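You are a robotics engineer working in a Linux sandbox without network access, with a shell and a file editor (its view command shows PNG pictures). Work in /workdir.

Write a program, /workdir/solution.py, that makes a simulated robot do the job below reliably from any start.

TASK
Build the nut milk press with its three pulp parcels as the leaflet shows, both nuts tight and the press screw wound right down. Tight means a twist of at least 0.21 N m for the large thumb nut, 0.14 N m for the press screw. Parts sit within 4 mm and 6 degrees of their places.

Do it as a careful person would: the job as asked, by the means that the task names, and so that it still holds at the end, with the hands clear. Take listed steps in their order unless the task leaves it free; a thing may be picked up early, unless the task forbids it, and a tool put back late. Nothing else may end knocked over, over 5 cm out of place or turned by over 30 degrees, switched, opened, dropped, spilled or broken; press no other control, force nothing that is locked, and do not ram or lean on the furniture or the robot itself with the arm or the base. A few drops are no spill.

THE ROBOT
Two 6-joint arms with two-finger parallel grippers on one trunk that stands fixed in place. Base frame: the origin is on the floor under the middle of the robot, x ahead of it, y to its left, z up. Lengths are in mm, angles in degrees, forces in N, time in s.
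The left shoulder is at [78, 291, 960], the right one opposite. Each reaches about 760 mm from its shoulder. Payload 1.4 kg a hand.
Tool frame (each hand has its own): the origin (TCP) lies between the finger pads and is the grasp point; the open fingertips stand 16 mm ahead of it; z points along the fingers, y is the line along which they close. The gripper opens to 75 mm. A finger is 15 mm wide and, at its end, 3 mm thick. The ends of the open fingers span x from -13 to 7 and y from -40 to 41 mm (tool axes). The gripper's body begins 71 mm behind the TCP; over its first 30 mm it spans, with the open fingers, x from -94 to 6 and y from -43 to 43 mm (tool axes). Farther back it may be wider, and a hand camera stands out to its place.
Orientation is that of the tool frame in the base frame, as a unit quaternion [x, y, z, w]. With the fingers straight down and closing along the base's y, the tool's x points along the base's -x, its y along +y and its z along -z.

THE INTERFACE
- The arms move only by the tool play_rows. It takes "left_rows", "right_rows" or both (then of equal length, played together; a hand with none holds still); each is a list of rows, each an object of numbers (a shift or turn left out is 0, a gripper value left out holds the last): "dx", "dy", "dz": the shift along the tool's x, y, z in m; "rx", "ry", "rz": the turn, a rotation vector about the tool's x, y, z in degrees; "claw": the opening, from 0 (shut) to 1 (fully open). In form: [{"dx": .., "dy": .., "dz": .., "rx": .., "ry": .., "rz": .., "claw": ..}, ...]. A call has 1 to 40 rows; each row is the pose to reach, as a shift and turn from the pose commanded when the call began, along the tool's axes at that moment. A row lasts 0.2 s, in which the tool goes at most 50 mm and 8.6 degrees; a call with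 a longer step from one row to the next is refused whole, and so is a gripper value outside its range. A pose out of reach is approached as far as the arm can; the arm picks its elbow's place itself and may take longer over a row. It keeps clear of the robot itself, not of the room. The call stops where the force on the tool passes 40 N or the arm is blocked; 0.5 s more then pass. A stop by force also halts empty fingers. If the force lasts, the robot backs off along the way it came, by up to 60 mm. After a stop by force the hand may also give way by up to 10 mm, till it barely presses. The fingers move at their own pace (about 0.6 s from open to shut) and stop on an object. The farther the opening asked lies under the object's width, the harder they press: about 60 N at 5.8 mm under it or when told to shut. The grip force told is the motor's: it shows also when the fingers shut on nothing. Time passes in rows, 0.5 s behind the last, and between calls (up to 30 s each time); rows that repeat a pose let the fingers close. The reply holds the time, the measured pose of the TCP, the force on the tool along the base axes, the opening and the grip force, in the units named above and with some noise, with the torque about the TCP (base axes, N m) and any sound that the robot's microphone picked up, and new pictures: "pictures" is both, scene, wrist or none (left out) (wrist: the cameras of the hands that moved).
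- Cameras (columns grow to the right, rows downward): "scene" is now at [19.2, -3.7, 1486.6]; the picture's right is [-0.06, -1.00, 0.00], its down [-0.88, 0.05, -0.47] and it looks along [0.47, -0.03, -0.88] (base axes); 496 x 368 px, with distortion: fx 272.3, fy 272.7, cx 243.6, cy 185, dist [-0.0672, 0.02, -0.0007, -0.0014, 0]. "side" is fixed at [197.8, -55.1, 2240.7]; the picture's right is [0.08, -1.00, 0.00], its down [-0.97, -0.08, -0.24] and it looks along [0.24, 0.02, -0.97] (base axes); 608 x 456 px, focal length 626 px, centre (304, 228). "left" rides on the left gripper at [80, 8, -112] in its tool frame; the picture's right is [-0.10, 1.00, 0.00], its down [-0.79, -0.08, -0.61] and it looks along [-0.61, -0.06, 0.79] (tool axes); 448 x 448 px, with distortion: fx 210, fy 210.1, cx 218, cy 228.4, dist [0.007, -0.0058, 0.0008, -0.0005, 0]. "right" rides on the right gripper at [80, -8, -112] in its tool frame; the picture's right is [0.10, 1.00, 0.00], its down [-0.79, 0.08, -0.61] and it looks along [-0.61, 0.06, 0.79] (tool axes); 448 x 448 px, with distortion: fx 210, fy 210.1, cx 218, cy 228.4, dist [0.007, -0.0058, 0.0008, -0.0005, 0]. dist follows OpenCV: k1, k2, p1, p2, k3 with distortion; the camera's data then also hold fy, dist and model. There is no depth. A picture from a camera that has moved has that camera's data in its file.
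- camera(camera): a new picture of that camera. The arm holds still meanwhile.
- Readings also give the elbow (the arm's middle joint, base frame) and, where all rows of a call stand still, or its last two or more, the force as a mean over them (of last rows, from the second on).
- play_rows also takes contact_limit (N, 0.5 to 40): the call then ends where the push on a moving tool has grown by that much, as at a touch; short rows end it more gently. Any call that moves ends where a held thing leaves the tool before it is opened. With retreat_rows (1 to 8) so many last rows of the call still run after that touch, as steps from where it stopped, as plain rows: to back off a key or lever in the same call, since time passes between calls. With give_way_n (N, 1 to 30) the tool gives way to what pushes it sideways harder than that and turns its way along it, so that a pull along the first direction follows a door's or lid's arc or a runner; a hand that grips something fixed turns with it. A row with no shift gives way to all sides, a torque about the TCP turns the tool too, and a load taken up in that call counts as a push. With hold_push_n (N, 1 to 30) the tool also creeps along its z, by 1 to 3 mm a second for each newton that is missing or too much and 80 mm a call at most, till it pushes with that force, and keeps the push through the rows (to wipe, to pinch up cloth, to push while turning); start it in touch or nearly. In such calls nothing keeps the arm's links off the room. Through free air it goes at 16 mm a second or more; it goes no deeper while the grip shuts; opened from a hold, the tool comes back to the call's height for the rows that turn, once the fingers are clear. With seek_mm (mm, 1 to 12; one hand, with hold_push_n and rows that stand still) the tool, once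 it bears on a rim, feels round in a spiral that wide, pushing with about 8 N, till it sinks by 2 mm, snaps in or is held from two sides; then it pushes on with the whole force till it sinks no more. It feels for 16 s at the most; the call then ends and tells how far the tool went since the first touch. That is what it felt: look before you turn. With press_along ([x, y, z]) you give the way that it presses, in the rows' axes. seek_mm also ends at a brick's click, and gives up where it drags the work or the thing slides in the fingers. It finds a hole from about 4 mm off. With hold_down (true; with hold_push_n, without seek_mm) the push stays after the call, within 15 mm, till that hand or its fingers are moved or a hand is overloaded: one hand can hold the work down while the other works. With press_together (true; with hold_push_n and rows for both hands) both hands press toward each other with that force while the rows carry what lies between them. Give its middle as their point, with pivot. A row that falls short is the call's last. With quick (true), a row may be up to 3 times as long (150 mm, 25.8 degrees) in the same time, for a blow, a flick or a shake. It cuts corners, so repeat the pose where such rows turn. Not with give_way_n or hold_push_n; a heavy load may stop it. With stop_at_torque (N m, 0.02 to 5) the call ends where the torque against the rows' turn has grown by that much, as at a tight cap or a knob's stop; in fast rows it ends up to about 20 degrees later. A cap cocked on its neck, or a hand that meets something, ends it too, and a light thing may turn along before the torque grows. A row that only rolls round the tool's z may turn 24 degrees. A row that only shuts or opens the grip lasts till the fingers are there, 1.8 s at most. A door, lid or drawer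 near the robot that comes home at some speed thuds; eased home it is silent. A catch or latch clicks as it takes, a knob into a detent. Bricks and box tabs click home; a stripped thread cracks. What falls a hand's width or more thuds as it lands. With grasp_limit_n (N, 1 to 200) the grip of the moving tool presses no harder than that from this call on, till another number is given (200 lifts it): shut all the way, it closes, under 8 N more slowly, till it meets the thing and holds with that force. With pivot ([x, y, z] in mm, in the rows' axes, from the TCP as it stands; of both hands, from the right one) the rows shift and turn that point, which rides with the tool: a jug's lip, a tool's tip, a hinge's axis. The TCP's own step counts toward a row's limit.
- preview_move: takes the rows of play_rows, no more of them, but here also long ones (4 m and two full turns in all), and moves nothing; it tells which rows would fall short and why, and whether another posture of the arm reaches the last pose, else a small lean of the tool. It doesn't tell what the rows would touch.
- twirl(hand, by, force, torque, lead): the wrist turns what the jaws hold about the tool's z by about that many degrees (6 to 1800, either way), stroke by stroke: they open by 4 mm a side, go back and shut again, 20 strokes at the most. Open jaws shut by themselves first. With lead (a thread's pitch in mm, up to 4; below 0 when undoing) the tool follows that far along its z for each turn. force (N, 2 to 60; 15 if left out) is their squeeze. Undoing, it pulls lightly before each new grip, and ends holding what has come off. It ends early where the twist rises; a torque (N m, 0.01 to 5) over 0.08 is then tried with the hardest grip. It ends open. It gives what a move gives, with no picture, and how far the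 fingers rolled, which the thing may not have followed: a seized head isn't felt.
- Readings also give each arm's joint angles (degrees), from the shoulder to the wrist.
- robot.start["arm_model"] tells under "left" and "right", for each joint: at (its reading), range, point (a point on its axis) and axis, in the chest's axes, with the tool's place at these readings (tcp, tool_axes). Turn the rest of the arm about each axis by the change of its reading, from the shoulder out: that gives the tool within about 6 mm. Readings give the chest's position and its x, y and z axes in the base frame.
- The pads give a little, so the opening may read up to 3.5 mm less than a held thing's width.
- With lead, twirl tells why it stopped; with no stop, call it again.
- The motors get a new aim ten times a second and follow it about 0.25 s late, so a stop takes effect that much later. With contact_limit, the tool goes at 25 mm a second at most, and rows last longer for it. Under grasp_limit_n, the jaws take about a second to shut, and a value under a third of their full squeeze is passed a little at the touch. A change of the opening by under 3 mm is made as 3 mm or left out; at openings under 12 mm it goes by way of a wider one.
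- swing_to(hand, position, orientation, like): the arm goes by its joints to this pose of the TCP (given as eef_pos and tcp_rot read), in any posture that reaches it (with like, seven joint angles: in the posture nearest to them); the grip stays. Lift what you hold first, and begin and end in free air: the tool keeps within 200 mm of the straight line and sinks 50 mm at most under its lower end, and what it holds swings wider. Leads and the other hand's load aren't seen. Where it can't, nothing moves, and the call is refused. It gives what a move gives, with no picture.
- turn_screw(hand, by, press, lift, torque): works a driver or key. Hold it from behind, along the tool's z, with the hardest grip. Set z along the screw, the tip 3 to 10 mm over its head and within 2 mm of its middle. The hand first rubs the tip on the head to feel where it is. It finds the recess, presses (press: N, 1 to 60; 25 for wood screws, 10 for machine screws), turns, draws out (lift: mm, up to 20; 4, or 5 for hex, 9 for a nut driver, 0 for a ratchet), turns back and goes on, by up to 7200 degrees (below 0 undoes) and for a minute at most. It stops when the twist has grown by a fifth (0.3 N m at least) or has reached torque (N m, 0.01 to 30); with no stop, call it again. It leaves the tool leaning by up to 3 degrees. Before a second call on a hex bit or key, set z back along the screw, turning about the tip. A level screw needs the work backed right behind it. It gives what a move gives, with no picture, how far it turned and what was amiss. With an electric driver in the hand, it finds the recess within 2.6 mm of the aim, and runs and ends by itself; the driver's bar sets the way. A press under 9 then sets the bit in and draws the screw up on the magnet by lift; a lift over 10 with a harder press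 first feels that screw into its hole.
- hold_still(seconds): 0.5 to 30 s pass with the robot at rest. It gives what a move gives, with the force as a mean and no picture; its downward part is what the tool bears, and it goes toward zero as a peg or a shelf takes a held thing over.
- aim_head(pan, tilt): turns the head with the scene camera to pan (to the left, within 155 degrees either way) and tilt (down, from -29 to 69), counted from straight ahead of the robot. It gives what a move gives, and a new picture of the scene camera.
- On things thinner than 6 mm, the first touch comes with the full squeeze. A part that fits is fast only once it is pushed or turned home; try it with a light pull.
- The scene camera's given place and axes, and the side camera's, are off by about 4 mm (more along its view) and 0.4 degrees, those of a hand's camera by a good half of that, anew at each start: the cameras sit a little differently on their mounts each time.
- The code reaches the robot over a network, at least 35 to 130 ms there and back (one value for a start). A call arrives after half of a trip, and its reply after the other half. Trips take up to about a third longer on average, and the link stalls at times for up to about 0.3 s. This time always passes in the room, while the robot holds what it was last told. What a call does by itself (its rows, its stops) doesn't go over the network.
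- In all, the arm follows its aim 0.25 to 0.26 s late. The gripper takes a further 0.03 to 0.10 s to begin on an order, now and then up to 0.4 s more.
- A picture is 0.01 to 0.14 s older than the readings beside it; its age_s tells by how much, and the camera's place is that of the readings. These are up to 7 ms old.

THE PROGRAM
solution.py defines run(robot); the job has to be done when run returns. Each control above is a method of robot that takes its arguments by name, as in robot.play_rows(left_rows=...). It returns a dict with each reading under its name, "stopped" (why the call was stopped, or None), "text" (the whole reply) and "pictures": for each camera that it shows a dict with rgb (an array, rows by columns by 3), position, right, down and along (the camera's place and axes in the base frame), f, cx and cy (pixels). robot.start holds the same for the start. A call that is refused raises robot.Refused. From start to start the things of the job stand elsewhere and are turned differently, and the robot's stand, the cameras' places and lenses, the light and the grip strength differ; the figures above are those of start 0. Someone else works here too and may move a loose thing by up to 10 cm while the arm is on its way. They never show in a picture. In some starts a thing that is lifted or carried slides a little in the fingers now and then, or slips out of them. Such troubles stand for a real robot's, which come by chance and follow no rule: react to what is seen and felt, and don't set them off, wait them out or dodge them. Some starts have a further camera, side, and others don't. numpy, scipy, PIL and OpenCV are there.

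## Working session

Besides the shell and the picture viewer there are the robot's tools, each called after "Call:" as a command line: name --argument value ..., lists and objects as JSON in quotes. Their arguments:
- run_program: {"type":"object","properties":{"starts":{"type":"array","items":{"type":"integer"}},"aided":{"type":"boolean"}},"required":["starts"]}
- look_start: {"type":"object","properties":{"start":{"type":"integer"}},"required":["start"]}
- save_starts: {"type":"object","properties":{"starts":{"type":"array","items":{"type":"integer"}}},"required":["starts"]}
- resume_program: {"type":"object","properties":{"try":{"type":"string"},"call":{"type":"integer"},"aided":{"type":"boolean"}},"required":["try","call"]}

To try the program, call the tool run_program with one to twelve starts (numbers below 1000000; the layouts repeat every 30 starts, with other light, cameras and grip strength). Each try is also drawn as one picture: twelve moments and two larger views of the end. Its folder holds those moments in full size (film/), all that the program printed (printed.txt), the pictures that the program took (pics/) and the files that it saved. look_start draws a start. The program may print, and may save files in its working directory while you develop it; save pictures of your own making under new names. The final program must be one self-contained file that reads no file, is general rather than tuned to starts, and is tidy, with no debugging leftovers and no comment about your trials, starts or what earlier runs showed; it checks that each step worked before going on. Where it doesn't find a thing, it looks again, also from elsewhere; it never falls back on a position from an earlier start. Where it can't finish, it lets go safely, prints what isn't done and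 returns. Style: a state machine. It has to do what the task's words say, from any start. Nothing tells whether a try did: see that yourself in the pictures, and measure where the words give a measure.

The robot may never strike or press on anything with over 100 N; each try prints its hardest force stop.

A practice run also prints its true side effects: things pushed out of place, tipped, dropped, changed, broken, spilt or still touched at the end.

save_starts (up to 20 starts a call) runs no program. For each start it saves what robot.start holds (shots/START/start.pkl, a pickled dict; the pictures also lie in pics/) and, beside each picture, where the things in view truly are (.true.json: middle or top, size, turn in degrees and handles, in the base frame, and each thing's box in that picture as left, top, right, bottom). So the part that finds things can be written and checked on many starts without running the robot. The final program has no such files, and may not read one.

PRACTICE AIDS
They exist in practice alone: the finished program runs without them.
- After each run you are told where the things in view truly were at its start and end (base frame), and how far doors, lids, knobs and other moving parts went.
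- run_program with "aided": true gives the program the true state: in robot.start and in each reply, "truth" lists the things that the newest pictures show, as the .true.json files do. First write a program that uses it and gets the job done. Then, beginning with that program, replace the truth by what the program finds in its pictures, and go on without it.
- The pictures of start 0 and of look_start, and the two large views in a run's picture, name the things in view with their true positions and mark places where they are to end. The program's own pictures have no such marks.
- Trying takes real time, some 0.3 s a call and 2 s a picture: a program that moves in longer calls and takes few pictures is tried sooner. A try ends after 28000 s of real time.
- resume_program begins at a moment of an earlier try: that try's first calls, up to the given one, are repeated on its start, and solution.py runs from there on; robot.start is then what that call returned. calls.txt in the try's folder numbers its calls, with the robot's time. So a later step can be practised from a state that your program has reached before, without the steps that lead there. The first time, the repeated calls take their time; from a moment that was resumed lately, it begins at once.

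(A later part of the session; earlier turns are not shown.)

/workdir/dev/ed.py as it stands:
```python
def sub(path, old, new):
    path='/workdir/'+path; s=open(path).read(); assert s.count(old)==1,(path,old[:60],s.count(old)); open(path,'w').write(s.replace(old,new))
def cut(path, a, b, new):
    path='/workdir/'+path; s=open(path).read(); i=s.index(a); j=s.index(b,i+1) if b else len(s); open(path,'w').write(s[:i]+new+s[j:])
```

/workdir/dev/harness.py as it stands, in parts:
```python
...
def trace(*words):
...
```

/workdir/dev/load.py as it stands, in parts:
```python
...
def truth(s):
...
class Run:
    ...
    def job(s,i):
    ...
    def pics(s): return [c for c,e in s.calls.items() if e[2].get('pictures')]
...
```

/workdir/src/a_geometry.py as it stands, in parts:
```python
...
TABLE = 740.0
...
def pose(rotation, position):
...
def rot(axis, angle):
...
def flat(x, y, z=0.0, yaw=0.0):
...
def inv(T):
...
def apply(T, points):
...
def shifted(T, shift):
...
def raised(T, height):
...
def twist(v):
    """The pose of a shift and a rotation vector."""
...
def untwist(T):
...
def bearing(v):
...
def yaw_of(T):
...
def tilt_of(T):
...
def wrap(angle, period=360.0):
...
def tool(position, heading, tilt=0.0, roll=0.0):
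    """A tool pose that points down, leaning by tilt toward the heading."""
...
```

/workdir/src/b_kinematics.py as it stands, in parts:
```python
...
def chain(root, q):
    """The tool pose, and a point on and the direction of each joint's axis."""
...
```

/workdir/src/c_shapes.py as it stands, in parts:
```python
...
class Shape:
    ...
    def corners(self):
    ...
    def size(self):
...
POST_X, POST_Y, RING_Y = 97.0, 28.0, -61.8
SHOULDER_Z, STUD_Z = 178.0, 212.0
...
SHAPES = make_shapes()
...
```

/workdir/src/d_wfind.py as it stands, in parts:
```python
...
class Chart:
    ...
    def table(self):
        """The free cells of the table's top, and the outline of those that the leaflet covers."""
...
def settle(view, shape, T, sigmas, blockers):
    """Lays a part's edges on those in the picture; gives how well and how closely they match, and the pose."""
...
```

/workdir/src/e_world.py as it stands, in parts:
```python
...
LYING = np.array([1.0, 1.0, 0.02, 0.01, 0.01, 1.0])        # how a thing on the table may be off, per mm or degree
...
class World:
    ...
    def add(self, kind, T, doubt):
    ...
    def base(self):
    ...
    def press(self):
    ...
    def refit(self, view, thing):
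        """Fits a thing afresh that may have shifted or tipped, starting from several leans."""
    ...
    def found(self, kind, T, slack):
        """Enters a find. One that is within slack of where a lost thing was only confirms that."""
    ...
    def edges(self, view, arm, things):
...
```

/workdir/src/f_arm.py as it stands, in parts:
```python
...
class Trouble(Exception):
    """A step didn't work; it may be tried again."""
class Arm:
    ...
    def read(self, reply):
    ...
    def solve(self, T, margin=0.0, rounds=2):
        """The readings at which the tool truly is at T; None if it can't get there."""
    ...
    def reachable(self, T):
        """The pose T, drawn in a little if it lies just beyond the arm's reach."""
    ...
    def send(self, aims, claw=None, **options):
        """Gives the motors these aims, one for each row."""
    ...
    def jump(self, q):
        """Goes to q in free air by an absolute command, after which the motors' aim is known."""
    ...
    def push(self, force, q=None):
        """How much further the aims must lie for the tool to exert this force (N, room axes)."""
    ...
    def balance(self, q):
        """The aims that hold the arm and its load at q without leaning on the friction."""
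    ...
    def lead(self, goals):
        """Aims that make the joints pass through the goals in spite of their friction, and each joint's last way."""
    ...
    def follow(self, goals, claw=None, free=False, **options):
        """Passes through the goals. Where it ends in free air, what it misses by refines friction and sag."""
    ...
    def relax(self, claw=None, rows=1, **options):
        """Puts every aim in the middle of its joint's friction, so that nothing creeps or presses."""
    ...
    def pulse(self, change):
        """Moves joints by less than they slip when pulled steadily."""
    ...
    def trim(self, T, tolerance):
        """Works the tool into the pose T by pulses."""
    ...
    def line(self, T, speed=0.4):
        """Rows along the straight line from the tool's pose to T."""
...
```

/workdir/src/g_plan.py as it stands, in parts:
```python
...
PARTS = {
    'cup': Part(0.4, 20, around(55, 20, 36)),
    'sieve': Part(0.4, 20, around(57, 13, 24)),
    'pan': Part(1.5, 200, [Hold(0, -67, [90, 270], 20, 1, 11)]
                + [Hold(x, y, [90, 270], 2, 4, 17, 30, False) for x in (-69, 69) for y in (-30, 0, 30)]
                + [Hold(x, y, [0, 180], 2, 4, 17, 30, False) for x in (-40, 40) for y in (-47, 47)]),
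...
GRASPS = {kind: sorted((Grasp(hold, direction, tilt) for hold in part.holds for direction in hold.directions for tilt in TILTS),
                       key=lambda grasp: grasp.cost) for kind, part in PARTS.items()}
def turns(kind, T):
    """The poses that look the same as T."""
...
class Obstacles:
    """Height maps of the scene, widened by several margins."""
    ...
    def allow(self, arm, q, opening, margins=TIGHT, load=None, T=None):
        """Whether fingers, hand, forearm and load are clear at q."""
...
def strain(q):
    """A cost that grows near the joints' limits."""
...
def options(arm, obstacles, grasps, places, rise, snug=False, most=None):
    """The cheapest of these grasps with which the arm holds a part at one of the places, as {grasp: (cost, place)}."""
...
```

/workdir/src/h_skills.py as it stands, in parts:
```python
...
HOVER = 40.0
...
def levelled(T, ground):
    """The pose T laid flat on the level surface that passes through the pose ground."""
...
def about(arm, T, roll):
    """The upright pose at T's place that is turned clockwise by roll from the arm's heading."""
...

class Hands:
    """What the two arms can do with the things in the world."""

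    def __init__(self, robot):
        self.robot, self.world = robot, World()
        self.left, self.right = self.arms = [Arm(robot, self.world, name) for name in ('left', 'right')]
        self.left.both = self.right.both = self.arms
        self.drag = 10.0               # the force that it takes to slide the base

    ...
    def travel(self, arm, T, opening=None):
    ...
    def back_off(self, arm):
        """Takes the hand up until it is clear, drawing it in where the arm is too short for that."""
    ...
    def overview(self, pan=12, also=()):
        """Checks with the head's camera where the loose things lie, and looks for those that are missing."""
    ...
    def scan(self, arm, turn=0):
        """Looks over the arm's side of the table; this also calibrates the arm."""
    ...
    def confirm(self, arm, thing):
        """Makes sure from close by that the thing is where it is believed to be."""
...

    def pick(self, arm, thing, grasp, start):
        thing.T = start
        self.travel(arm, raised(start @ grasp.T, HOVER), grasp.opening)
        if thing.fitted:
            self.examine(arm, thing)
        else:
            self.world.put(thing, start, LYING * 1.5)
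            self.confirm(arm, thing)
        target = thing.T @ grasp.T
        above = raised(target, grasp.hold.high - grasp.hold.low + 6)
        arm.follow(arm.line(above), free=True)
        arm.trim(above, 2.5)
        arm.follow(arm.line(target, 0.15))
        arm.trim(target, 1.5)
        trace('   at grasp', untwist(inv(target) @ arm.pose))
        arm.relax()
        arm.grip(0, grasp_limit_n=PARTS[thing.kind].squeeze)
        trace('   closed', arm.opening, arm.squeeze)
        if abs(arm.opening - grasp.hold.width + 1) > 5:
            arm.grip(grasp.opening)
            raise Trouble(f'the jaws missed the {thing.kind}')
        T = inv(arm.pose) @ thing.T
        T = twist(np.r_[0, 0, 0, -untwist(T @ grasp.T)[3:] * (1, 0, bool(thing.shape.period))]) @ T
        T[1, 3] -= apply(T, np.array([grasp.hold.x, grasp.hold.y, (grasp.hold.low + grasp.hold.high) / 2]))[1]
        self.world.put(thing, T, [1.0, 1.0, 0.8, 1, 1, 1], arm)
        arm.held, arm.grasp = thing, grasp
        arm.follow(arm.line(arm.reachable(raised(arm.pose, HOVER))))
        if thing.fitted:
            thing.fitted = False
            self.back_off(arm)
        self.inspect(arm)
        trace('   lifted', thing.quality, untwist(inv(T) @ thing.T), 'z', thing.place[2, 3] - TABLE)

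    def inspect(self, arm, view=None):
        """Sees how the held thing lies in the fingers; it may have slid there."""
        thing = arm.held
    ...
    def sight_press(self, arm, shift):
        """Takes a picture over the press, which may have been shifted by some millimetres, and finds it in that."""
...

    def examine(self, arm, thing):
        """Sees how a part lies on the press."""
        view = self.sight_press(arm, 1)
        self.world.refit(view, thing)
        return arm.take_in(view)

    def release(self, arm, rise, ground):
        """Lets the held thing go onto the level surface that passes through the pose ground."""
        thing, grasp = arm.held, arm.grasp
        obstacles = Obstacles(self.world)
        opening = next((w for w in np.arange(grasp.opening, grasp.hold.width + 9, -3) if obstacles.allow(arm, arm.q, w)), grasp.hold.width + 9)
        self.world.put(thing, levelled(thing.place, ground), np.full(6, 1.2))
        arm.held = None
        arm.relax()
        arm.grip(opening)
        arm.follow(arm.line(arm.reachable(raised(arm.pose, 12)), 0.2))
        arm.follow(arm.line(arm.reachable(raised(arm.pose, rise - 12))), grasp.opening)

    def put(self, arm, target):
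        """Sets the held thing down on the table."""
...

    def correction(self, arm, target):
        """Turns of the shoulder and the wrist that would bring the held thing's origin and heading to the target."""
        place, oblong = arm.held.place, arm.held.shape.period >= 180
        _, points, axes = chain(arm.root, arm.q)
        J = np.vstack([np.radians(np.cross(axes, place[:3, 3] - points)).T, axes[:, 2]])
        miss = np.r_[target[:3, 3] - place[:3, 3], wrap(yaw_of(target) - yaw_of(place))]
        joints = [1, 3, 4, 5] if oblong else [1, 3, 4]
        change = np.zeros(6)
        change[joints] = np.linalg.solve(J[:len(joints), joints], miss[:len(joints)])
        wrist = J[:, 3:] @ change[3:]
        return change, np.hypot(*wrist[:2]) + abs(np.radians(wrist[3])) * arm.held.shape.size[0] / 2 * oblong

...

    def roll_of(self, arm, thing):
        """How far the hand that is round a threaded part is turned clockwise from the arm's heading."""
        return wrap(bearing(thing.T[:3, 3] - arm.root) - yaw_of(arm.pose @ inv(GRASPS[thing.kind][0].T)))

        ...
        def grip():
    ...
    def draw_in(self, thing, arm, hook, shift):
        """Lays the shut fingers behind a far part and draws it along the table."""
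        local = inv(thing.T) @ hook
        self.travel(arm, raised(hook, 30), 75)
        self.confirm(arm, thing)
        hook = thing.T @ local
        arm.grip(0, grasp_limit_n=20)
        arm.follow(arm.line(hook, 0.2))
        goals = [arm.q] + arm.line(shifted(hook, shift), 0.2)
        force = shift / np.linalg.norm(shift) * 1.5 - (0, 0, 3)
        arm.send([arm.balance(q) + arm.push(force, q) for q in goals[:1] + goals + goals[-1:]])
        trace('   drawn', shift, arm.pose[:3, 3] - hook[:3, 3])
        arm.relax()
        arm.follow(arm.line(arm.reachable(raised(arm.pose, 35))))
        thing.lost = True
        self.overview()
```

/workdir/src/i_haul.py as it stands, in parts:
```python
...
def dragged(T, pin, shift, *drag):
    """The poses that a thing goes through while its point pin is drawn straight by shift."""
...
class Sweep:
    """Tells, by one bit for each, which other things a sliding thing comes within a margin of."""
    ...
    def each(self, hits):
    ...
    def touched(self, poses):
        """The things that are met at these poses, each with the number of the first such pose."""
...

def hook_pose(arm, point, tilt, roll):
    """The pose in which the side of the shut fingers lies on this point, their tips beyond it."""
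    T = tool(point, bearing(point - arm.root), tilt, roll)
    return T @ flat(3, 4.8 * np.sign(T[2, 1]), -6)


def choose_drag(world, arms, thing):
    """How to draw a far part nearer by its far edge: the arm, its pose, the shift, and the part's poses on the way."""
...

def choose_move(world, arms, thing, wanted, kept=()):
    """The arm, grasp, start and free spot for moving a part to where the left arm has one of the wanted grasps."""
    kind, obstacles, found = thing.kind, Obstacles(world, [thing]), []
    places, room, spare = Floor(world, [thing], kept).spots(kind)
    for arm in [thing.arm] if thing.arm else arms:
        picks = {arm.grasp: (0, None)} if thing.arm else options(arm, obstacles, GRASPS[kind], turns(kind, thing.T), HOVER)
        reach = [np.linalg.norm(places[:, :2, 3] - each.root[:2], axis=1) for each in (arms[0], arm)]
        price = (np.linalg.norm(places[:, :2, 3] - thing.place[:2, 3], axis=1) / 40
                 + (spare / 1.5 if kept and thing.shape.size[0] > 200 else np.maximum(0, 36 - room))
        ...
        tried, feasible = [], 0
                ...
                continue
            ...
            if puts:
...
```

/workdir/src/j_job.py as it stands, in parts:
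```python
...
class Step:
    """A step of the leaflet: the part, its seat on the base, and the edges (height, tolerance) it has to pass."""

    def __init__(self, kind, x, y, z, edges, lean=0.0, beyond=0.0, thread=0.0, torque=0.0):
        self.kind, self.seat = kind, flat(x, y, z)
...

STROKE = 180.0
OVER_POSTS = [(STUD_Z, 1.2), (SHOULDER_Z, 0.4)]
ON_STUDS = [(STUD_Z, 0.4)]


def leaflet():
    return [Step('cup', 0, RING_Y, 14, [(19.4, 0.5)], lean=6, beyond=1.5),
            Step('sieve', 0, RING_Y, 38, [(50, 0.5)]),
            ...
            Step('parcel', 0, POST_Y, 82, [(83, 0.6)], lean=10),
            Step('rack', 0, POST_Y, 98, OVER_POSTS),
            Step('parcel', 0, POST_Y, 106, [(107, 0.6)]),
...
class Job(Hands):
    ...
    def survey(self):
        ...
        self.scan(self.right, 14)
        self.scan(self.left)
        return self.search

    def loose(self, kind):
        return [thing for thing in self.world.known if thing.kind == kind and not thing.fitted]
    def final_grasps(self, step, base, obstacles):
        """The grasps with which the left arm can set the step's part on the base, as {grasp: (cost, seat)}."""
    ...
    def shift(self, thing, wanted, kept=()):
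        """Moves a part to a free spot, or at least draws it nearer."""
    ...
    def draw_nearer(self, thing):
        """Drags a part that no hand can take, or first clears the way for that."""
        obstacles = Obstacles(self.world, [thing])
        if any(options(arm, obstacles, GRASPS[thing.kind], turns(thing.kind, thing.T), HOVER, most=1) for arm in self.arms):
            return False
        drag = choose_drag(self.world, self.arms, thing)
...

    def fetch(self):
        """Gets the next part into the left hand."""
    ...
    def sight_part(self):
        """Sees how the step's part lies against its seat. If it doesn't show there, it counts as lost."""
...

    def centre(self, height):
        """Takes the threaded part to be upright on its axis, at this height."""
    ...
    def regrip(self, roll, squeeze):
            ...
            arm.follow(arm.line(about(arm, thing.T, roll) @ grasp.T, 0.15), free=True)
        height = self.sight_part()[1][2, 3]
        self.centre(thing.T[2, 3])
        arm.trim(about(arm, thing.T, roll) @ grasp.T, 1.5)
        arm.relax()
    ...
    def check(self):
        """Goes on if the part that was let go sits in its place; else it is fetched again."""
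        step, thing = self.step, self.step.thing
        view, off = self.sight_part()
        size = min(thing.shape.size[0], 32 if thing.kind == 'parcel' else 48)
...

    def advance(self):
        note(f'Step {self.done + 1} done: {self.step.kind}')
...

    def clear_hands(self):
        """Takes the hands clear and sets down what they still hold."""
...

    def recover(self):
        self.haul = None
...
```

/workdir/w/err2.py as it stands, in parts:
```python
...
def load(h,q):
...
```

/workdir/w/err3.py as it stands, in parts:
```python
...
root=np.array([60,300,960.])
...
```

```bash
cd /workdir; python - <<'E'
s=open('w/e.py').read()
s=s[:s.index("cut('src/h_skills.py','    def pick(self'")]
a=s.index("    def refit(self, view, thing, seat)"); b=s.index("''')\nsub('src/h_skills.py','''def levelled")
s=s[:a]+'''    def best_fit(self, view, thing, starts, sigmas):
        """Fits a thing afresh from each of these poses; gives the quality, closeness and pose of the closest fit."""
        blockers = [(other.shape, other.place) for other in self.known if other is not thing]
        return max((settle(view, thing.shape, T, sigmas, blockers) for T in starts), key=lambda fit: fit[1])

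'''+s[b:]
open('w/e.py','w').write(s)
E
python w/e.py; cat > w/e.py <<'E'
exec(open('/workdir/dev/ed.py').read())
cut('src/h_skills.py','    def pick(self','        arm.relax()\n        arm.grip(0, grasp_limit_n=PARTS','''    def widest(self, arm, thing, grasp, T):
        """The widest opening, up to the grasp's own, at which the fingers are clear of the other things at the pose T."""
        obstacles, least = Obstacles(self.world, [thing]), grasp.hold.width + 10
        return next((width for width in np.arange(grasp.opening, least, -3) if obstacles.allow(arm, arm.q, width, T=T)), least)

    def pick(self, arm, thing, grasp, start):
        """Takes a thing up from the table."""
        self.world.put(thing, start, LYING * 1.5)
        self.travel(arm, raised(start @ grasp.T, HOVER), grasp.opening)
        self.confirm(arm, thing)
        self.take(arm, thing, grasp, thing.T @ grasp.T)

    def take(self, arm, thing, grasp, target):
        """Goes down from above to the pose target, grips the thing and lifts it."""
        above, opening = raised(target, grasp.hold.high - grasp.hold.low + 6), self.widest(arm, thing, grasp, target)
        arm.follow(arm.line(above), opening, free=True)
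        arm.trim(above, 2.5)
        arm.follow(arm.line(target, 0.15))
        arm.trim(target, 1.5)
        trace('   at grasp', untwist(inv(target) @ arm.pose))
        if arm.pose[2, 3] - target[2, 3] > grasp.hold.high - grasp.hold.low - 2:
            raise Trouble(f'the fingers do not get down beside the {thing.kind}')
''')
sub('src/h_skills.py','''            arm.grip(grasp.opening)
            raise Trouble(f'the jaws missed''','''            arm.grip(opening)
            raise Trouble(f'the jaws missed''')
cut('src/h_skills.py','    def examine(self','        self.world.put(thing, levelled(thing.place, ground)','''    def release(self, arm, rise, ground):
        """Lets the held thing go onto the level surface that passes through the pose ground."""
        thing, grasp = arm.held, arm.grasp
        opening = self.widest(arm, thing, grasp, arm.pose)
''')
cut('src/h_skills.py','    def correction(self','    def roll_of(','''    def motions(self, arm):
        """How the held thing's origin and heading change with one degree of each joint."""
        _, points, axes = chain(arm.root, arm.q)
        return np.vstack([np.radians(np.cross(axes, arm.held.place[:3, 3] - points)).T, axes[:, 2]])

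    def align(self, arm, target, tolerance):
        """Trims the wrist until lowering the shoulder alone would land the held thing on the target."""
        oblong = arm.held.shape.period >= 180
        joints = [1, 3, 4, 5] if oblong else [1, 3, 4]
        misses = []
        for _ in range(8):
            place, J, change = arm.held.place, self.motions(arm), np.zeros(6)
            miss = np.r_[target[:3, 3] - place[:3, 3], wrap(yaw_of(target) - yaw_of(place))]
            change[joints] = np.linalg.solve(J[:len(joints), joints], miss[:len(joints)])
            change[1] = 0
            wrist = J @ change
            misses.append(np.hypot(*wrist[:2]) + abs(np.radians(wrist[3])) * arm.held.shape.size[0] / 2 * oblong)
            if np.hypot(*wrist[:2]) + abs(np.radians(wrist[3])) * arm.held.shape.size[0] / 2 * oblong < tolerance:
                break
            arm.pulse(change)
        trace('     align', np.array(misses))

    def land(self, arm, target, tolerance, depth, draw):
        """Lowers the held thing through the pose target() and on by depth, drawing it in half way; tells how deep it got."""
        thing = arm.held
        arm.follow(arm.line(raised(target() @ inv(thing.T), 5), 0.25), free=True)
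        for _ in range(2):
            self.sight_press(arm, 0.5)
            trace('   hover', thing.quality, self.world.base.quality, untwist(inv(target()) @ thing.place))
            self.align(arm, target(), tolerance)
        J, height = self.motions(arm), thing.place[2, 3] - target()[2, 3]
        down, inward = np.eye(6)[1] / -J[2, 1], np.eye(6)[3] / np.hypot(*J[:2, 3])
        path = [(share * (height + depth / 2), 0) for share in (0.15, 0.4, 0.7, 1)]
        path += [(height + depth / 2, share * draw) for share in (0.3, 0.7, 1, 1) if draw]
        path += [(height + share * depth, draw) for share in (0.75, 1)]
        arm.follow([arm.q + down * sunk + inward * drawn for sunk, drawn in path])
        trace('   lowered', untwist(inv(target()) @ thing.place))
        self.sight_press(arm, 0.5)
        half = thing.shape.corners.max(0) * (1, 1, 0)
        heights = apply(inv(target()) @ thing.place, np.clip(thing.shape.corners, -half, half))[:, 2]
        trace('   seen', thing.quality, untwist(inv(target()) @ thing.place), 'proud', heights.max())
        return -heights.max()

    def thread(self, arm, seat, lip, room, tolerance, draw):
        """Gets the held thing past an edge lip above the pose seat(), with room to sink in; aims a little aside when it catches."""
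        for attempt in range(9):
            aside = rot('z', 137 * attempt)[:, 0] * 0.45 * np.sqrt(max(0, attempt - 1)) + (0, 0, lip)
            if self.land(arm, lambda: shifted(seat(), aside), tolerance, min(room, 8) + 3.5, draw) > min(0.4 * room, 3) or room < 2:
                return
        raise Trouble(f'the {arm.held.kind} does not go in')

''')
sub('src/h_skills.py','''        self.travel(arm, raised(hook, 30), 75)
        self.confirm(arm, thing)
        hook = thing.T @ local
        arm.grip(0, grasp_limit_n=20)
''','''        self.back_off(arm)
        arm.grip(0, grasp_limit_n=20)
        self.travel(arm, raised(hook, 30))
        self.confirm(arm, thing)
        hook = arm.reachable(thing.T @ local)
''')
cut('src/j_job.py','    def __init__(self, kind, x','STROKE = 180','''    def __init__(self, kind, x, y, z, edges, lean=0.0, beyond=0.0, draw=0.0, thread=0.0, torque=0.0):
        self.kind, self.seat = kind, flat(x, y, z)
        self.lean, self.beyond = lean, beyond      # it goes in near edge first, aimed so far beyond its seat,
        self.draw = draw                           # and is drawn so far toward the robot, up against its guide
        self.thread, self.torque = thread, torque  # it is wound down by so much, and tightened with this twist
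        self.edges = [(height - z, tolerance) for height, tolerance in edges]
        self.rise = self.edges[0][0] + 18
        self.thing, self.fits = None, 0

    def seats(self, arm, base):
        """The poses in which the part may be let go."""
        if self.thread:
            return [about(arm, base @ self.seat, -STROKE / 2)]
        away = np.sign(base[0, 1])
        edge = flat(0, -away * SHAPES[self.kind].corners[:, 1].max())
        T = base @ self.seat @ flat(0, away * self.beyond) @ edge @ pose(rot('x', away * self.lean), 0) @ inv(edge)
        return [T] if self.kind == 'pan' else turns(self.kind, T)


''')
cut('src/j_job.py',"    return [Step('cup'","            Step('rack', 0, POST_Y, 98",'''    return [Step('cup', 0, RING_Y, 14, [(19.4, 0.6)], lean=7, beyond=4.5, draw=8),
            Step('sieve', 0, RING_Y, 38, [(50, 0.5)]),
            Step('pan', 0, POST_Y, 68, [(74, 0.6)], lean=4, beyond=4, draw=7),
            Step('short rack', 0, POST_Y, 72, [(77, 0.6)], lean=10, beyond=3, draw=5),
            Step('parcel', 0, POST_Y, 82, [(83, 0.6)], lean=10, beyond=2.8),
''')
sub('src/j_job.py','''        self.scan(self.left)
        return self.search
''','''        self.scan(self.left)
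        self.world.trim_table()
        return self.search
''')
cut('src/j_job.py','    def fetch(self):','    def centre(self','''    def choose_grasp(self, things):
        """The grasps that serve for the step, and the cheapest way to take one of these things: cost, thing, grasp, pose."""
        step, arm = self.step, self.left
        finals = self.final_grasps(step, self.world.base.T, Obstacles(self.world, [thing for thing in things if thing.fitted]))
        if not finals:
            raise Trouble(f'no grasp for setting the {step.kind} in')
        plans = [(cost + finals[grasp][0] - grasp.cost, thing, grasp, start) for thing in things for grasp, (cost, start) in
                 options(arm, Obstacles(self.world, [thing]), finals, turns(step.kind, upright(thing)), HOVER, thing.fitted).items()]
        plan = min(plans, key=lambda plan: plan[0], default=None)
        if plan:
            self.aimed_at = inv(self.world.base.T) @ finals[plan[2]][1]
        return finals, plan

    def fetch(self):
        """Gets the next part into the left hand."""
        step, things = self.step, self.loose(self.step.kind)
        if step.thing and step.thing.fitted:
            return self.wind if step.thread else self.revisit
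        if not things:
            return self.search
        finals, plan = self.choose_grasp(things)
        best = min(cost for cost, _ in finals.values())
        trace('   fetch', step.kind, 'best', best, 'plan', plan and plan[0])
        if not plan or plan[0] > best + 20 + 20 * self.moves:
            self.moves += 1
            things.sort(key=lambda thing: np.linalg.norm(thing.T[:3, 3] - self.left.root))
            if any(self.shift(thing, finals) for thing in things):
                return self.fetch
        if not plan:
            if any(map(self.draw_nearer, things)):
                return self.fetch
            raise Trouble(f'no way to take the {step.kind}')
        trace('   take', 'tilt', plan[2].tilt, plan[2].hold.x, plan[2].hold.y, plan[3][:2, 3], yaw_of(plan[3]))
        self.pick(self.left, *plan[1:])
        return self.fit

    def revisit(self, anyway=False):
        """Has another look at a part that was left on the press, and takes it up again unless it sits after all."""
        thing, arm = self.step.thing, self.left
        plan = self.choose_grasp([thing])[1]
        if not plan:
            raise Trouble(f'no way to take the {thing.kind} off the press')
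        grasp, start = plan[2:]
        thing.T = thing.T @ inv(upright(thing)) @ start
        self.travel(arm, raised(start @ grasp.T, HOVER), grasp.opening)
        if self.sits() and not anyway:
            return self.advance
        self.take(arm, thing, grasp, upright(thing) @ grasp.T)
        return self.fit

    def step_back(self):
        """The part underneath may be why this one doesn't fit: sets this one aside, and that one in afresh."""
        self.shift(self.left.held, {})
        self.done -= 1
        return self.revisit(anyway=True)

    def fit(self):
        """Sets the held part on the press."""
        step, arm, thing = self.step, self.left, self.left.held
        step.fits += 1
        if step.fits == 3 and self.done and self.steps[self.done - 1].draw:
            return self.step_back
        self.travel(arm, raised(self.seat() @ inv(thing.T), step.rise))
        self.sight_press(arm, 4)
        for lip, tolerance in step.edges:
            self.thread(arm, self.seat, lip, lip - step.thread, tolerance, step.draw)
        if lip - step.thread > 8:
            arm.follow(arm.line(raised(self.seat() @ inv(thing.T), -5), 0.2))
            self.sight_press(arm, 0.5)
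            trace('   down', untwist(inv(self.seat()) @ thing.place))
        step.thing, thing.fitted = thing, True
        if step.thread:
            self.centre(thing.place[2, 3] - 1)
            arm.held = None
            return self.wind
        self.release(arm, HOVER, self.world.base.T @ step.seat)
        return self.check

    def sits(self):
        """Whether the step's part lies in its place. It is fitted to a new picture both as lying level there and as tipped."""
        thing, view = self.step.thing, self.sight_press(self.left, 1)
        seat, top = raised(self.world.base.T @ self.step.seat, 0.8), flat(0, 0, thing.shape.size[2])
        lean = min(8, 450 / thing.shape.size[0])
        leans = [raised(thing.T @ top @ twist(np.array([0, 0, 0, a, b, 0.0])) @ inv(top), rise)
                 for a, b in ((0, 0), (8, 0), (-8, 0), (0, lean), (0, -lean)) for rise in (0, 5)]
        level = self.world.best_fit(view, thing, [levelled(thing.T, seat), flat(*seat[:3, 3], yaw_of(thing.T))], (2, 2, 0.9, 0.5, 0.5, 1.5))
        tipped = self.world.best_fit(view, thing, leans, (3, 3, 3, 4, 4, 3))
        trace('   lies', *level[:2], (inv(seat) @ level[2])[:3, 3], *tipped[:2], (inv(seat) @ tipped[2])[:3, 3], tilt_of(tipped[2]))
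        is_level = level[1] > tipped[1] - 0.07
        self.adopt(level if is_level else tipped)
        off = inv(seat) @ thing.T
        turn = wrap(yaw_of(off), thing.shape.period) if thing.shape.period >= 180 else 0
        return is_level and np.hypot(*off[:2, 3]) < 3.3 and abs(off[2, 3]) < 2.5 and abs(turn) < 4

    def adopt(self, fit):
        """Takes a fit for the pose of the step's part. After a poor one the part counts as lost."""
        quality, _, T = fit
        if quality < 0.55:
            self.step.thing.lost = True
            raise Trouble(f'the {self.step.kind} is not seen on the press')
        self.world.put(self.step.thing, T, (1, 1, 0.7, 0.3, 0.3, 1))

    def height(self):
        """Sees how far above its seat the threaded part is."""
        thing, view = self.step.thing, self.sight_press(self.left, 1)
        seat = self.world.base.T @ self.step.seat
        starts = [flat(*seat[:2, 3], thing.T[2, 3] + rise, yaw) for rise in (-4, 0, 4) for yaw in range(0, int(thing.shape.period) or 1, 15)]
        fit = self.world.best_fit(view, thing, starts, (0.8, 0.8, 3, 0.8, 0.8, 8))
        trace('   lies', *fit[:2], (inv(seat) @ fit[2])[:3, 3])
        self.adopt(fit)
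        self.centre(thing.T[2, 3])
        return thing.T[2, 3] - seat[2, 3]

''')
sub('src/j_job.py','''        height = self.sight_part()[1][2, 3]
        self.centre(thing.T[2, 3])
''','''        height = self.height()
''')
cut('src/j_job.py','''        step, thing = self.step, self.step.thing
        view, off = self.sight_part()''','    def advance(','''        if not (self.height() < 4.5 if self.step.thread else self.sits()):
            raise Trouble(f'the {self.step.kind} does not sit')
        return self.advance

''')
cut('src/j_job.py','    def clear_hands(','    def recover(','''    def write_off(self, arm):
        """Notes that the held thing has fallen: onto its seat if it was over that, else to somewhere on the table."""
        thing, place, seat = arm.held, arm.held.place, self.world.base.T @ self.step.seat
        arm.held, thing.fitted = None, thing.kind == self.step.kind and np.linalg.norm(place[:2, 3] - seat[:2, 3]) < 25
        self.world.put(thing, flat(*place[:2, 3], seat[2, 3] if thing.fitted else TABLE, yaw_of(place)), LYING)
        thing.lost = not thing.fitted
        if thing.fitted:
            self.step.thing = thing

    def clear_hands(self):
        """Takes the hands clear and sets down what they still hold."""
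        for arm in self.arms:
            arm.relax(rows=2)
            if arm.held and abs(arm.opening - arm.grasp.hold.width + 1) > 5:
                self.write_off(arm)
            if not arm.held and arm.squeeze > 3:
                arm.grip(arm.opening + 16)
            self.back_off(arm)
            arm.jump(arm.q)
            if arm.held:
                arm.held.fitted = False
                if not self.shift(arm.held, {}):
                    raise Trouble(f'no place to set the {arm.held.kind} down')

''')
sub('src/h_skills.py','''class Hands:''','''def upright(thing):
    """The level pose that is nearest to a thing's, at the height where it is gripped."""
    hold = PARTS[thing.kind].holds[0]
    point = flat(0, hold.y, (hold.low + hold.high) / 2)
    return flat(*(thing.T @ point)[:3, 3], yaw_of(thing.T)) @ inv(point)


class Hands:''')
E
python w/e.py; cat > w/t.py <<'E'
exec(open('/workdir/dev/load.py').read())
import io
for s in (90,91,92,93,94,96,97,98,100,101):
    r=Run(f'020_start{s}')
    for i,p in enumerate(r.points):
        if p[1]!='check': continue
        J=r.job(i); st=J.step; th=st.thing
        if s==94 and st.kind=='sieve' and p[0]>300: continue
        c=[c for c in r.pics() if c>p[0]][0]; v=r.view(c); v.opening=J.left.opening
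        J.left.read(r.calls[c-1][2]); v.q=J.left.q; J.left.relax=lambda:0; J.left.view=lambda:v
        OUT=io.StringIO()
        try: ok=J.sits()
        except Trouble as e: ok=e
        if ok is not True and ok is not np.True_ or st.kind in('cup','pan','board','parcel'): print(st.kind[:6],s,c,ok,OUT.getvalue().strip()[5:])
E
python w/t.py | sed 's/  */ /g' | sort
```

```text
board 93 730 True 0.78 0.59 [-1.12 -0.08 0.66] 0.77 0.63 [-0.9 0.69 1.86] 6.05
cup 100 218 True 0.80 0.75 [-0.1 1.42 0.51] 0.80 0.74 [-0.12 1.39 0.54] 0.56
cup 101 234 True 0.78 0.69 [-0.29 -0.79 0.01] 0.78 0.70 [-0.31 -0.93 0.25] 0.41
cup 90 203 True 0.78 0.69 [-0.5 -0.72 -0.31] 0.78 0.69 [-0.37 -0.59 -0.46] 1.03
cup 91 211 False 0.64 0.44 [-1.22 -2.03 -0.02] 0.71 0.57 [-3.31 -8.74 5.24] 9.86
cup 91 264 False 0.65 0.48 [-1.14 -1.6 0.54] 0.71 0.57 [-1.8 -7.31 4.14] 8.22
cup 92 208 True 0.75 0.63 [0.89 0.19 0.14] 0.75 0.62 [0.91 0.24 0.09] 0.35
cup 93 257 True 0.78 0.67 [ 0.1 -1.06 0.36] 0.78 0.68 [ 0.09 -1.18 0.51] 0.21
cup 94 239 True 0.65 0.47 [-0.31 -1.39 0.8 ] 0.66 0.51 [-1.65 -7.94 5.82] 9.12
cup 96 287 True 0.75 0.62 [ 0.06 -0.8 0.52] 0.74 0.61 [ 0.06 -0.91 0.62] 0.30
cup 97 320 False 0.65 0.45 [-0.24 -1.99 0.07] 0.72 0.56 [-1.16 -8.44 4.64] 8.98
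cup 97 370 True 0.73 0.61 [-0.43 -0.73 0.7 ] 0.73 0.61 [-0.42 -0.75 0.7 ] 0.39
cup 98 247 the cup is not seen on the press 0.50 0.38 [-1.07 -0.89 -0.04] 0.63 0.44 [-2.6 -9.75 3.94] 3.38
cup 98 289 False 0.56 0.37 [1.3 3.05 1.89] 0.60 0.44 [3.6 1.93 5.91] 8.55
cup 98 397 False 0.64 0.44 [ 1.74 -11.19 -2.05] 0.67 0.45 [ -1.21 -11.32 -2.1 ] 8.83
pan 100 351 True 0.83 0.75 [ 0.74 0.71 -0.36] 0.83 0.75 [ 0.65 0.7 -0.36] 0.79
pan 101 394 True 0.82 0.72 [ 0.87 -0.39 -1.21] 0.82 0.70 [ 0.97 -0.29 -1.37] 1.30
pan 90 315 True 0.81 0.67 [ 0.7 2.22 -1.16] 0.81 0.69 [ 0.54 2.17 -1.27] 1.04
pan 92 282 True 0.78 0.62 [-0.67 1.52 0.12] 0.79 0.65 [-0.62 0.6 0.99] 4.32
pan 93 356 True 0.83 0.74 [-0.72 0.61 -1.08] 0.84 0.74 [-0.73 0.6 -1.3 ] 1.46
pan 96 407 True 0.78 0.60 [-0.57 -0.42 -0.31] 0.79 0.62 [-1.24 -1.22 0.68] 3.77
pan 96 469 True 0.80 0.65 [-0.58 0.01 0.29] 0.81 0.66 [-0.56 -0.5 0.87] 3.71
pan 97 475 True 0.76 0.60 [-0.4 -1.21 0.42] 0.79 0.60 [-0.52 -1.64 1.02] 3.67
parcel 100 448 True 0.85 0.77 [ 0.81 2.5 -0.36] 0.85 0.78 [ 0.62 2.28 -0.39] 2.42
parcel 101 514 False 0.79 0.70 [ 3.47 -4.03 -0.16] 0.81 0.73 [ 1.17 -3.7 -0.97] 2.79
parcel 90 457 False 0.81 0.72 [ 3.02 -2.7 -0.92] 0.82 0.74 [-0.55 -2.66 -1.96] 6.12
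parcel 90 573 True 0.83 0.74 [ 3.16 -0.43 -0.09] 0.84 0.76 [-0.66 0.02 -1.5 ] 3.24
parcel 90 801 True 0.79 0.67 [ 3.23 -0.52 1.44] 0.82 0.71 [ 0.92 -0.54 1.19] 3.71
parcel 93 482 True 0.76 0.67 [-0.3 -3.01 0.33] 0.79 0.71 [ 0.49 -2.92 0.4 ] 3.47
parcel 93 578 True 0.79 0.70 [-2.61 -0.58 0.05] 0.82 0.74 [-0.49 -0.6 -0.27] 3.25
parcel 93 681 True 0.83 0.76 [-1.53 -0.57 0.15] 0.82 0.74 [-3.87 -0.36 1.01] 1.93
sieve 94 270 False 0.75 0.52 [-0.15 -1.3 0.72] 0.82 0.77 [-1.16 -3.8 3.87] 8.12
```

```bash
cd /workdir; cat > w/e.py <<'E'
exec(open('/workdir/dev/ed.py').read())
cut('src/j_job.py','    def sits(self):','    def adopt(self','''    def sits(self):
        """Whether the step's part lies in its place. It is fitted to a new picture from several leans and heights."""
        thing, view = self.step.thing, self.sight_press(self.left, 1)
        seat, (length, _, tall) = raised(self.world.base.T @ self.step.seat, 0.5), thing.shape.size
        tips = thing.kind in GUIDED
        leans = [(0, 0)] + [(side * 8, 0) for side in (-1, 1) if tips] + [(0, side * min(8, 450 / length)) for side in (-1, 1)]
        starts = [levelled(thing.T, seat) @ flat(0, 0, tall + rise) @ twist(np.array([0, 0, 0, *lean, 0.0])) @ flat(0, 0, -tall)
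                  for lean in leans for rise in (0, 5)]
        fit = self.world.best_fit(view, thing, starts + [thing.T] * tips, (3, 3, 3, 4 if tips else 0.05, 4, 3))
        trace('   lies', *fit[:2], (inv(seat) @ fit[2])[:3, 3], tilt_of(fit[2]))
        self.adopt(fit)
        off = inv(seat) @ thing.T
        turn = wrap(yaw_of(off), thing.shape.period) if thing.shape.period >= 180 else 0
        if np.hypot(*off[:2, 3]) > 3.4 or abs(off[2, 3]) > 3 or abs(turn) > 4 or tips and tilt_of(off) > max(2.6, 180 / length):
            return False
        self.world.put(thing, levelled(thing.T, seat), (1, 1, 0.5, 0.2, 0.2, 1))
        return True

''')
sub('src/j_job.py',"""ON_STUDS = [(STUD_Z, 0.4)]
""","""ON_STUDS = [(STUD_Z, 0.4)]
GUIDED = ('cup', 'sieve', 'pan', 'short rack', 'block')        # these may get caught on the rim or pins round their seat
""")
E
python w/e.py; sed -i "s/or st.kind in('cup','pan','board','parcel')/or st.kind in('rack','board','parcel','block','collar','bar')/" w/t.py; python w/t.py | sed 's/  */ /g' | sort
```

```text
bar 93 802 True 0.83 0.76 [ 0.75 -0.57 0.58] 0.43
block 93 764 True 0.82 0.70 [-0.07 -0.55 -1.35] 2.43
board 93 730 True 0.78 0.59 [-1.12 -0.02 0.9 ] 0.82
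collar 93 861 True 0.81 0.76 [ 0.13 0.32 -0.34] 0.95
cup 91 211 False 0.71 0.57 [-3.3 -8.73 5.52] 9.83
cup 91 264 False 0.71 0.57 [-1.78 -7.3 4.42] 8.21
cup 94 239 False 0.65 0.50 [-1.81 -8.16 6.29] 9.37
cup 97 320 False 0.72 0.57 [-0.91 -8.92 5.51] 9.30
cup 98 247 False 0.64 0.45 [-2.54 -9.62 4.1 ] 3.49
cup 98 289 False 0.59 0.43 [-3.26 3.28 5.25] 12.14
cup 98 397 False 0.66 0.45 [ 0.84 -15.42 -4.51] 0.63
pan 92 282 False 0.79 0.65 [-0.62 0.61 1.29] 4.32
pan 96 407 False 0.79 0.65 [-0.25 0.07 6.39] 2.71
pan 96 469 False 0.81 0.65 [-0.47 -0.54 1.24] 3.74
pan 97 475 False 0.80 0.60 [ 0.49 -3.24 3.21] 4.70
parcel 100 448 True 0.85 0.78 [0.5 2.53 0.19] 2.05
parcel 101 514 False 0.81 0.72 [ 1.61 -3.93 0.22] 2.99
parcel 90 457 True 0.82 0.75 [-0.54 -2.65 -1.67] 6.06
parcel 90 573 True 0.83 0.75 [ 2.84 -0.28 -0.33] 1.19
parcel 90 801 False 0.79 0.66 [ 3.47 -0.54 2.19] 1.35
parcel 93 482 True 0.79 0.71 [ 0.72 -3.18 1.16] 3.55
parcel 93 578 True 0.81 0.74 [-0.52 -0.57 0.06] 3.29
parcel 93 681 True 0.83 0.76 [-1.52 -0.56 0.43] 0.44
rack 100 487 True 0.81 0.71 [-0.02 0.25 0.82] 0.32
rack 90 510 True 0.79 0.68 [-0.94 -0.33 0.32] 0.55
rack 90 653 True 0.76 0.64 [-0.15 0.23 0.6 ] 0.59
rack 90 737 True 0.79 0.67 [-0.21 0.43 0.62] 0.59
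rack 93 525 True 0.80 0.70 [-0.97 0.32 0.33] 0.40
rack 93 626 True 0.81 0.72 [-1.06 -0.57 0.51] 0.19
short 101 462 False 0.81 0.69 [ 3. -4.37 7.97] 9.66
short 90 395 False 0.81 0.67 [ 2.17 -4.26 8.49] 10.53
sieve 94 270 False 0.82 0.77 [-1.16 -3.8 4.17] 8.12
```

```bash
cd /workdir; cat > w/e.py <<'E'
exec(open('/workdir/dev/ed.py').read())
cut('src/j_job.py','''        self.adopt(fit)
        off = inv(seat) @ thing.T''','    def adopt(self','''        let_go, found = inv(seat) @ thing.T, inv(seat) @ fit[2]
        self.adopt(fit)
        turn = wrap(yaw_of(found), thing.shape.period) if thing.shape.period >= 180 else 0
        aside = min(np.hypot(*found[:2, 3]), np.hypot(*(found + let_go)[:2, 3]) / 2)
        if aside > 3.2 or abs(found[2, 3]) > 3 or abs(turn) > 4 or tips and tilt_of(found) > max(2.6, 180 / length):
            return False
        self.world.put(thing, levelled(thing.T, seat), (1, 1, 0.5, 0.2, 0.2, 1))
        return True

''')
sub('src/j_job.py',"('cup', 'sieve', 'pan', 'short rack', 'block')        #","('cup', 'sieve', 'pan', 'block')        #")
E
python w/e.py; sed -i "s/or st.kind in('rack','board','parcel','block','collar','bar')//" w/t.py; python w/t.py | sed 's/  */ /g' | sort | cut -c1-22 | tr '\n' '|'
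cat > dev/far.py <<'E'
exec(open('/workdir/dev/load.py').read())
r=Run('020_start94'); J0=r.job(2)
for s in range(30):
    J=r.job(2); W=J.world; W.things=[]; W.leaflet=[]; W.wall=1000; W.table[:]=True
    for a in J.arms: a.errors[:]=0; a.errors[15:17]=.67
    for k,T in truth(s): W.add(k,T,1)
    out=[]
    for t in W.things:
        if t.kind=='base': continue
        ob=Obstacles(W,W.things)
        if any(options(a,ob,GRASPS[t.kind],turns(t.kind,t.T),HOVER,most=1) for a in J.arms): continue
        d=choose_drag(W,J.arms,t)
        out.append(f"{t.kind} r{min(np.linalg.norm(t.T[:2,3]-a.root[:2]) for a in J.arms):.0f} "+(f'{d[0].name[0]}{180-tilt_of(d[1]):.0f}/{np.linalg.norm(d[2]):.0f}' if d else 'NONE'))
    if out: print(s,'; '.join(out))
E
echo; time python dev/far.py
```

```text
cup 91 211 False 0.71 |cup 91 264 False 0.71 |cup 94 239 False 0.65 |cup 97 320 False 0.72 |cup 98 247 False 0.64 |cup 98 289 False 0.59 |cup 98 397 False 0.66 |pan 92 282 False 0.79 |pan 96 407 False 0.79 |pan 96 469 False 0.81 |pan 97 475 False 0.80 |parcel 101 514 False 0|sieve 94 270 False 0.8|
0 board r706 l58/90
3 board r601 l38/50; collar r713 NONE
5 short rack r687 r58/50; board r553 l30/50
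6 short rack r683 r50/90; board r610 l34/50
7 board r644 l46/50
8 board r609 l38/50; collar r689 r50/90
9 board r561 l30/50
11 board r585 l30/50
13 short rack r624 r38/90; board r602 l34/50
14 short rack r637 r38/90
15 rack r561 l30/90; board r649 l42/50
16 short rack r613 r38/90
17 board r556 l30/50
18 board r729 NONE
19 short rack r722 NONE
20 short rack r648 r38/90
21 board r634 l34/90
22 short rack r657 r46/90; board r620 l38/50
23 rack r549 l30/50; board r704 l38/90
24 short rack r647 r38/50; board r596 l30/50
25 short rack r685 r42/90; board r641 l42/50
26 rack r628 l30/90; board r691 l58/50
27 short rack r665 r50/90; board r627 l38/90
28 board r592 l30/50
29 board r560 l30/50
real	0m10.694s
user	0m10.672s
sys	0m0.100s
```

```bash
cd /workdir; cat > w/e.py <<'E'
exec(open('/workdir/dev/ed.py').read())
cut('src/i_haul.py','def hook_pose(','def choose_move(','''def takeable(arms, obstacles, kind, T):
    return any(options(arm, obstacles, GRASPS[kind], turns(kind, T), HOVER, most=1) for arm in arms)


def hook_points(shape, outward):
    """Where shut fingers can draw a part in: the point, how far their tips reach past it, and a cost."""
    found = [((-outward * inner + (0, 0, high)), min(4, inner / 3), 4) for _, _, inner, _, _, high in shape.tubes if inner and high < 20]
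    if not shape.period:
        return found + [(outward * shape.size[0] / 2 + (0, 0, shape.size[2]), 6, 0)]
    (_, length), (_, width), (_, top) = shape.boxes[0]
    for x in np.linspace(-1, 1, 7) * (length - 14):
        found += [(np.array([x, np.sign(outward[1]) * y, top]), past, cost) for y, past, cost in ((width, 6, 0), (12 - width, 0, 30))]
    return found


def choose_hook(arm, obstacles, point, past):
    """A pose in which the side of the shut fingers lies on this point, their tips past it."""
    for tilt in range(30, 63, 2):
        for roll in (-90, 90, -60, 60):
            T = tool(point, bearing(point - arm.root), tilt, roll)
            T = T @ flat(3, (2.8 + past / 3) * np.sign(T[2, 1]), past - 14)
            q = arm.solve(T, 1)
            if q is not None and arm.solve(raised(T, 30)) is not None and obstacles.allow(arm, q, 0):
                return T


def choose_drag(world, arms, thing):
    """How to draw a far part nearer: the arm, its pose, the shift, the part's poses on the way, and what they meet."""
    obstacles, sweep, found = Obstacles(world, [thing]), Sweep(world, thing, 6), []
    for arm in arms:
        outward = inv(thing.T)[:3, :3] @ rot('z', bearing(thing.T[:3, 3] - arm.root))[:, 0]
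        for pin, past, price in hook_points(thing.shape, outward):
            point = apply(thing.T, pin)
            hook = choose_hook(arm, obstacles, point, past)
            for veer in (0, -20, 20, -40, 40) if hook is not None else ():
                for far in (50, 85, 120):
                    shift = rot('z', bearing(arm.root - point) + veer)[:, 0] * far
                    poses = [thing.T] + dragged(thing.T, complex(*pin[:2]), complex(*shift[:2]), 0, 0.3 * np.hypot(*thing.shape.size[:2]))
                    blocking, end = sweep.touched(poses), arm.solve(shifted(hook, shift))
                    if end is not None and obstacles.allow(arm, end, 0):
                        cost = price + (180 - tilt_of(hook)) / 4 + abs(veer) / 8 - far / 30 + 14 * len(blocking) + strain(arm.solve(hook)) / 4
                        found.append((cost, arm, hook, shift, poses, list(blocking)))
    found = sorted(found, key=lambda each: each[0])[:30]
    return min(found, key=lambda each: each[0] - 10 * takeable(arms, obstacles, thing.kind, each[4][-1]))[1:] if found else None


''')
sub('src/j_job.py','''        obstacles = Obstacles(self.world, [thing])
        if any(options(arm, obstacles, GRASPS[thing.kind], turns(thing.kind, thing.T), HOVER, most=1) for arm in self.arms):
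''','''        if takeable(self.arms, Obstacles(self.world, [thing]), thing.kind, thing.T):
''')
sub('src/h_skills.py','''        arm.follow(arm.line(hook, 0.2))
        goals = [arm.q] + arm.line(shifted(hook, shift), 0.2)
        force = shift / np.linalg.norm(shift) * 1.5 - (0, 0, 3)
        arm.send([arm.balance(q) + arm.push(force, q) for q in goals[:1] + goals + goals[-1:]])
''','''        arm.follow(arm.line(hook, 0.2))
        trace('   hooked', thing.T[:2, 3], yaw_of(thing.T), arm.pose[:3, 3] - hook[:3, 3], arm.q)
        goals = [arm.q] * 2 + arm.line(shifted(hook, shift), 0.2)
        force = shift / np.linalg.norm(shift) * 2 - (0, 0, 3.5)
        arm.send([aim + arm.push(force, q) for aim, q in zip(arm.lead(goals)[0], goals)])
''')
sub('src/h_skills.py','''        thing.lost = True
        self.overview()''','''        self.overview()
        trace('   now at', thing.lost, thing.T[:2, 3], yaw_of(thing.T))''')
E
python w/e.py; time python dev/far.py | tr '\n' '|'
```

```text
0 board r706 l58/120|3 board r601 l30/85; collar r713 r50/85|5 short rack r687 r58/120; board r553 l30/50|6 short rack r683 r48/120; board r610 l30/120|7 board r644 l34/50|8 board r609 l32/85; collar r689 r50/120|9 board r561 l30/85|11 board r585 l30/50|13 short rack r624 r34/120; board r602 l30/85|14 short rack r637 r30/120|15 rack r561 l30/85; board r649 l38/85|16 short rack r613 r30/120|17 board r556 l30/50|18 board r729 l62/85|19 short rack r722 r46/85|20 short rack r648 r34/120|21 board r634 l30/50|22 short rack r657 r44/120; board r620 l30/85|23 rack r549 l30/50; board r704 l36/85|24 short rack r647 r34/50; board r596 l30/85|25 short rack r685 r40/120; board r641 l34/120|26 rack r628 l30/85; board r691 l56/50|27 short rack r665 r48/120; board r627 l34/85|28 board r592 l32/85|29 board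 r560 l30/50|
real	1m0.268s
user	1m0.195s
sys	0m0.153s
```

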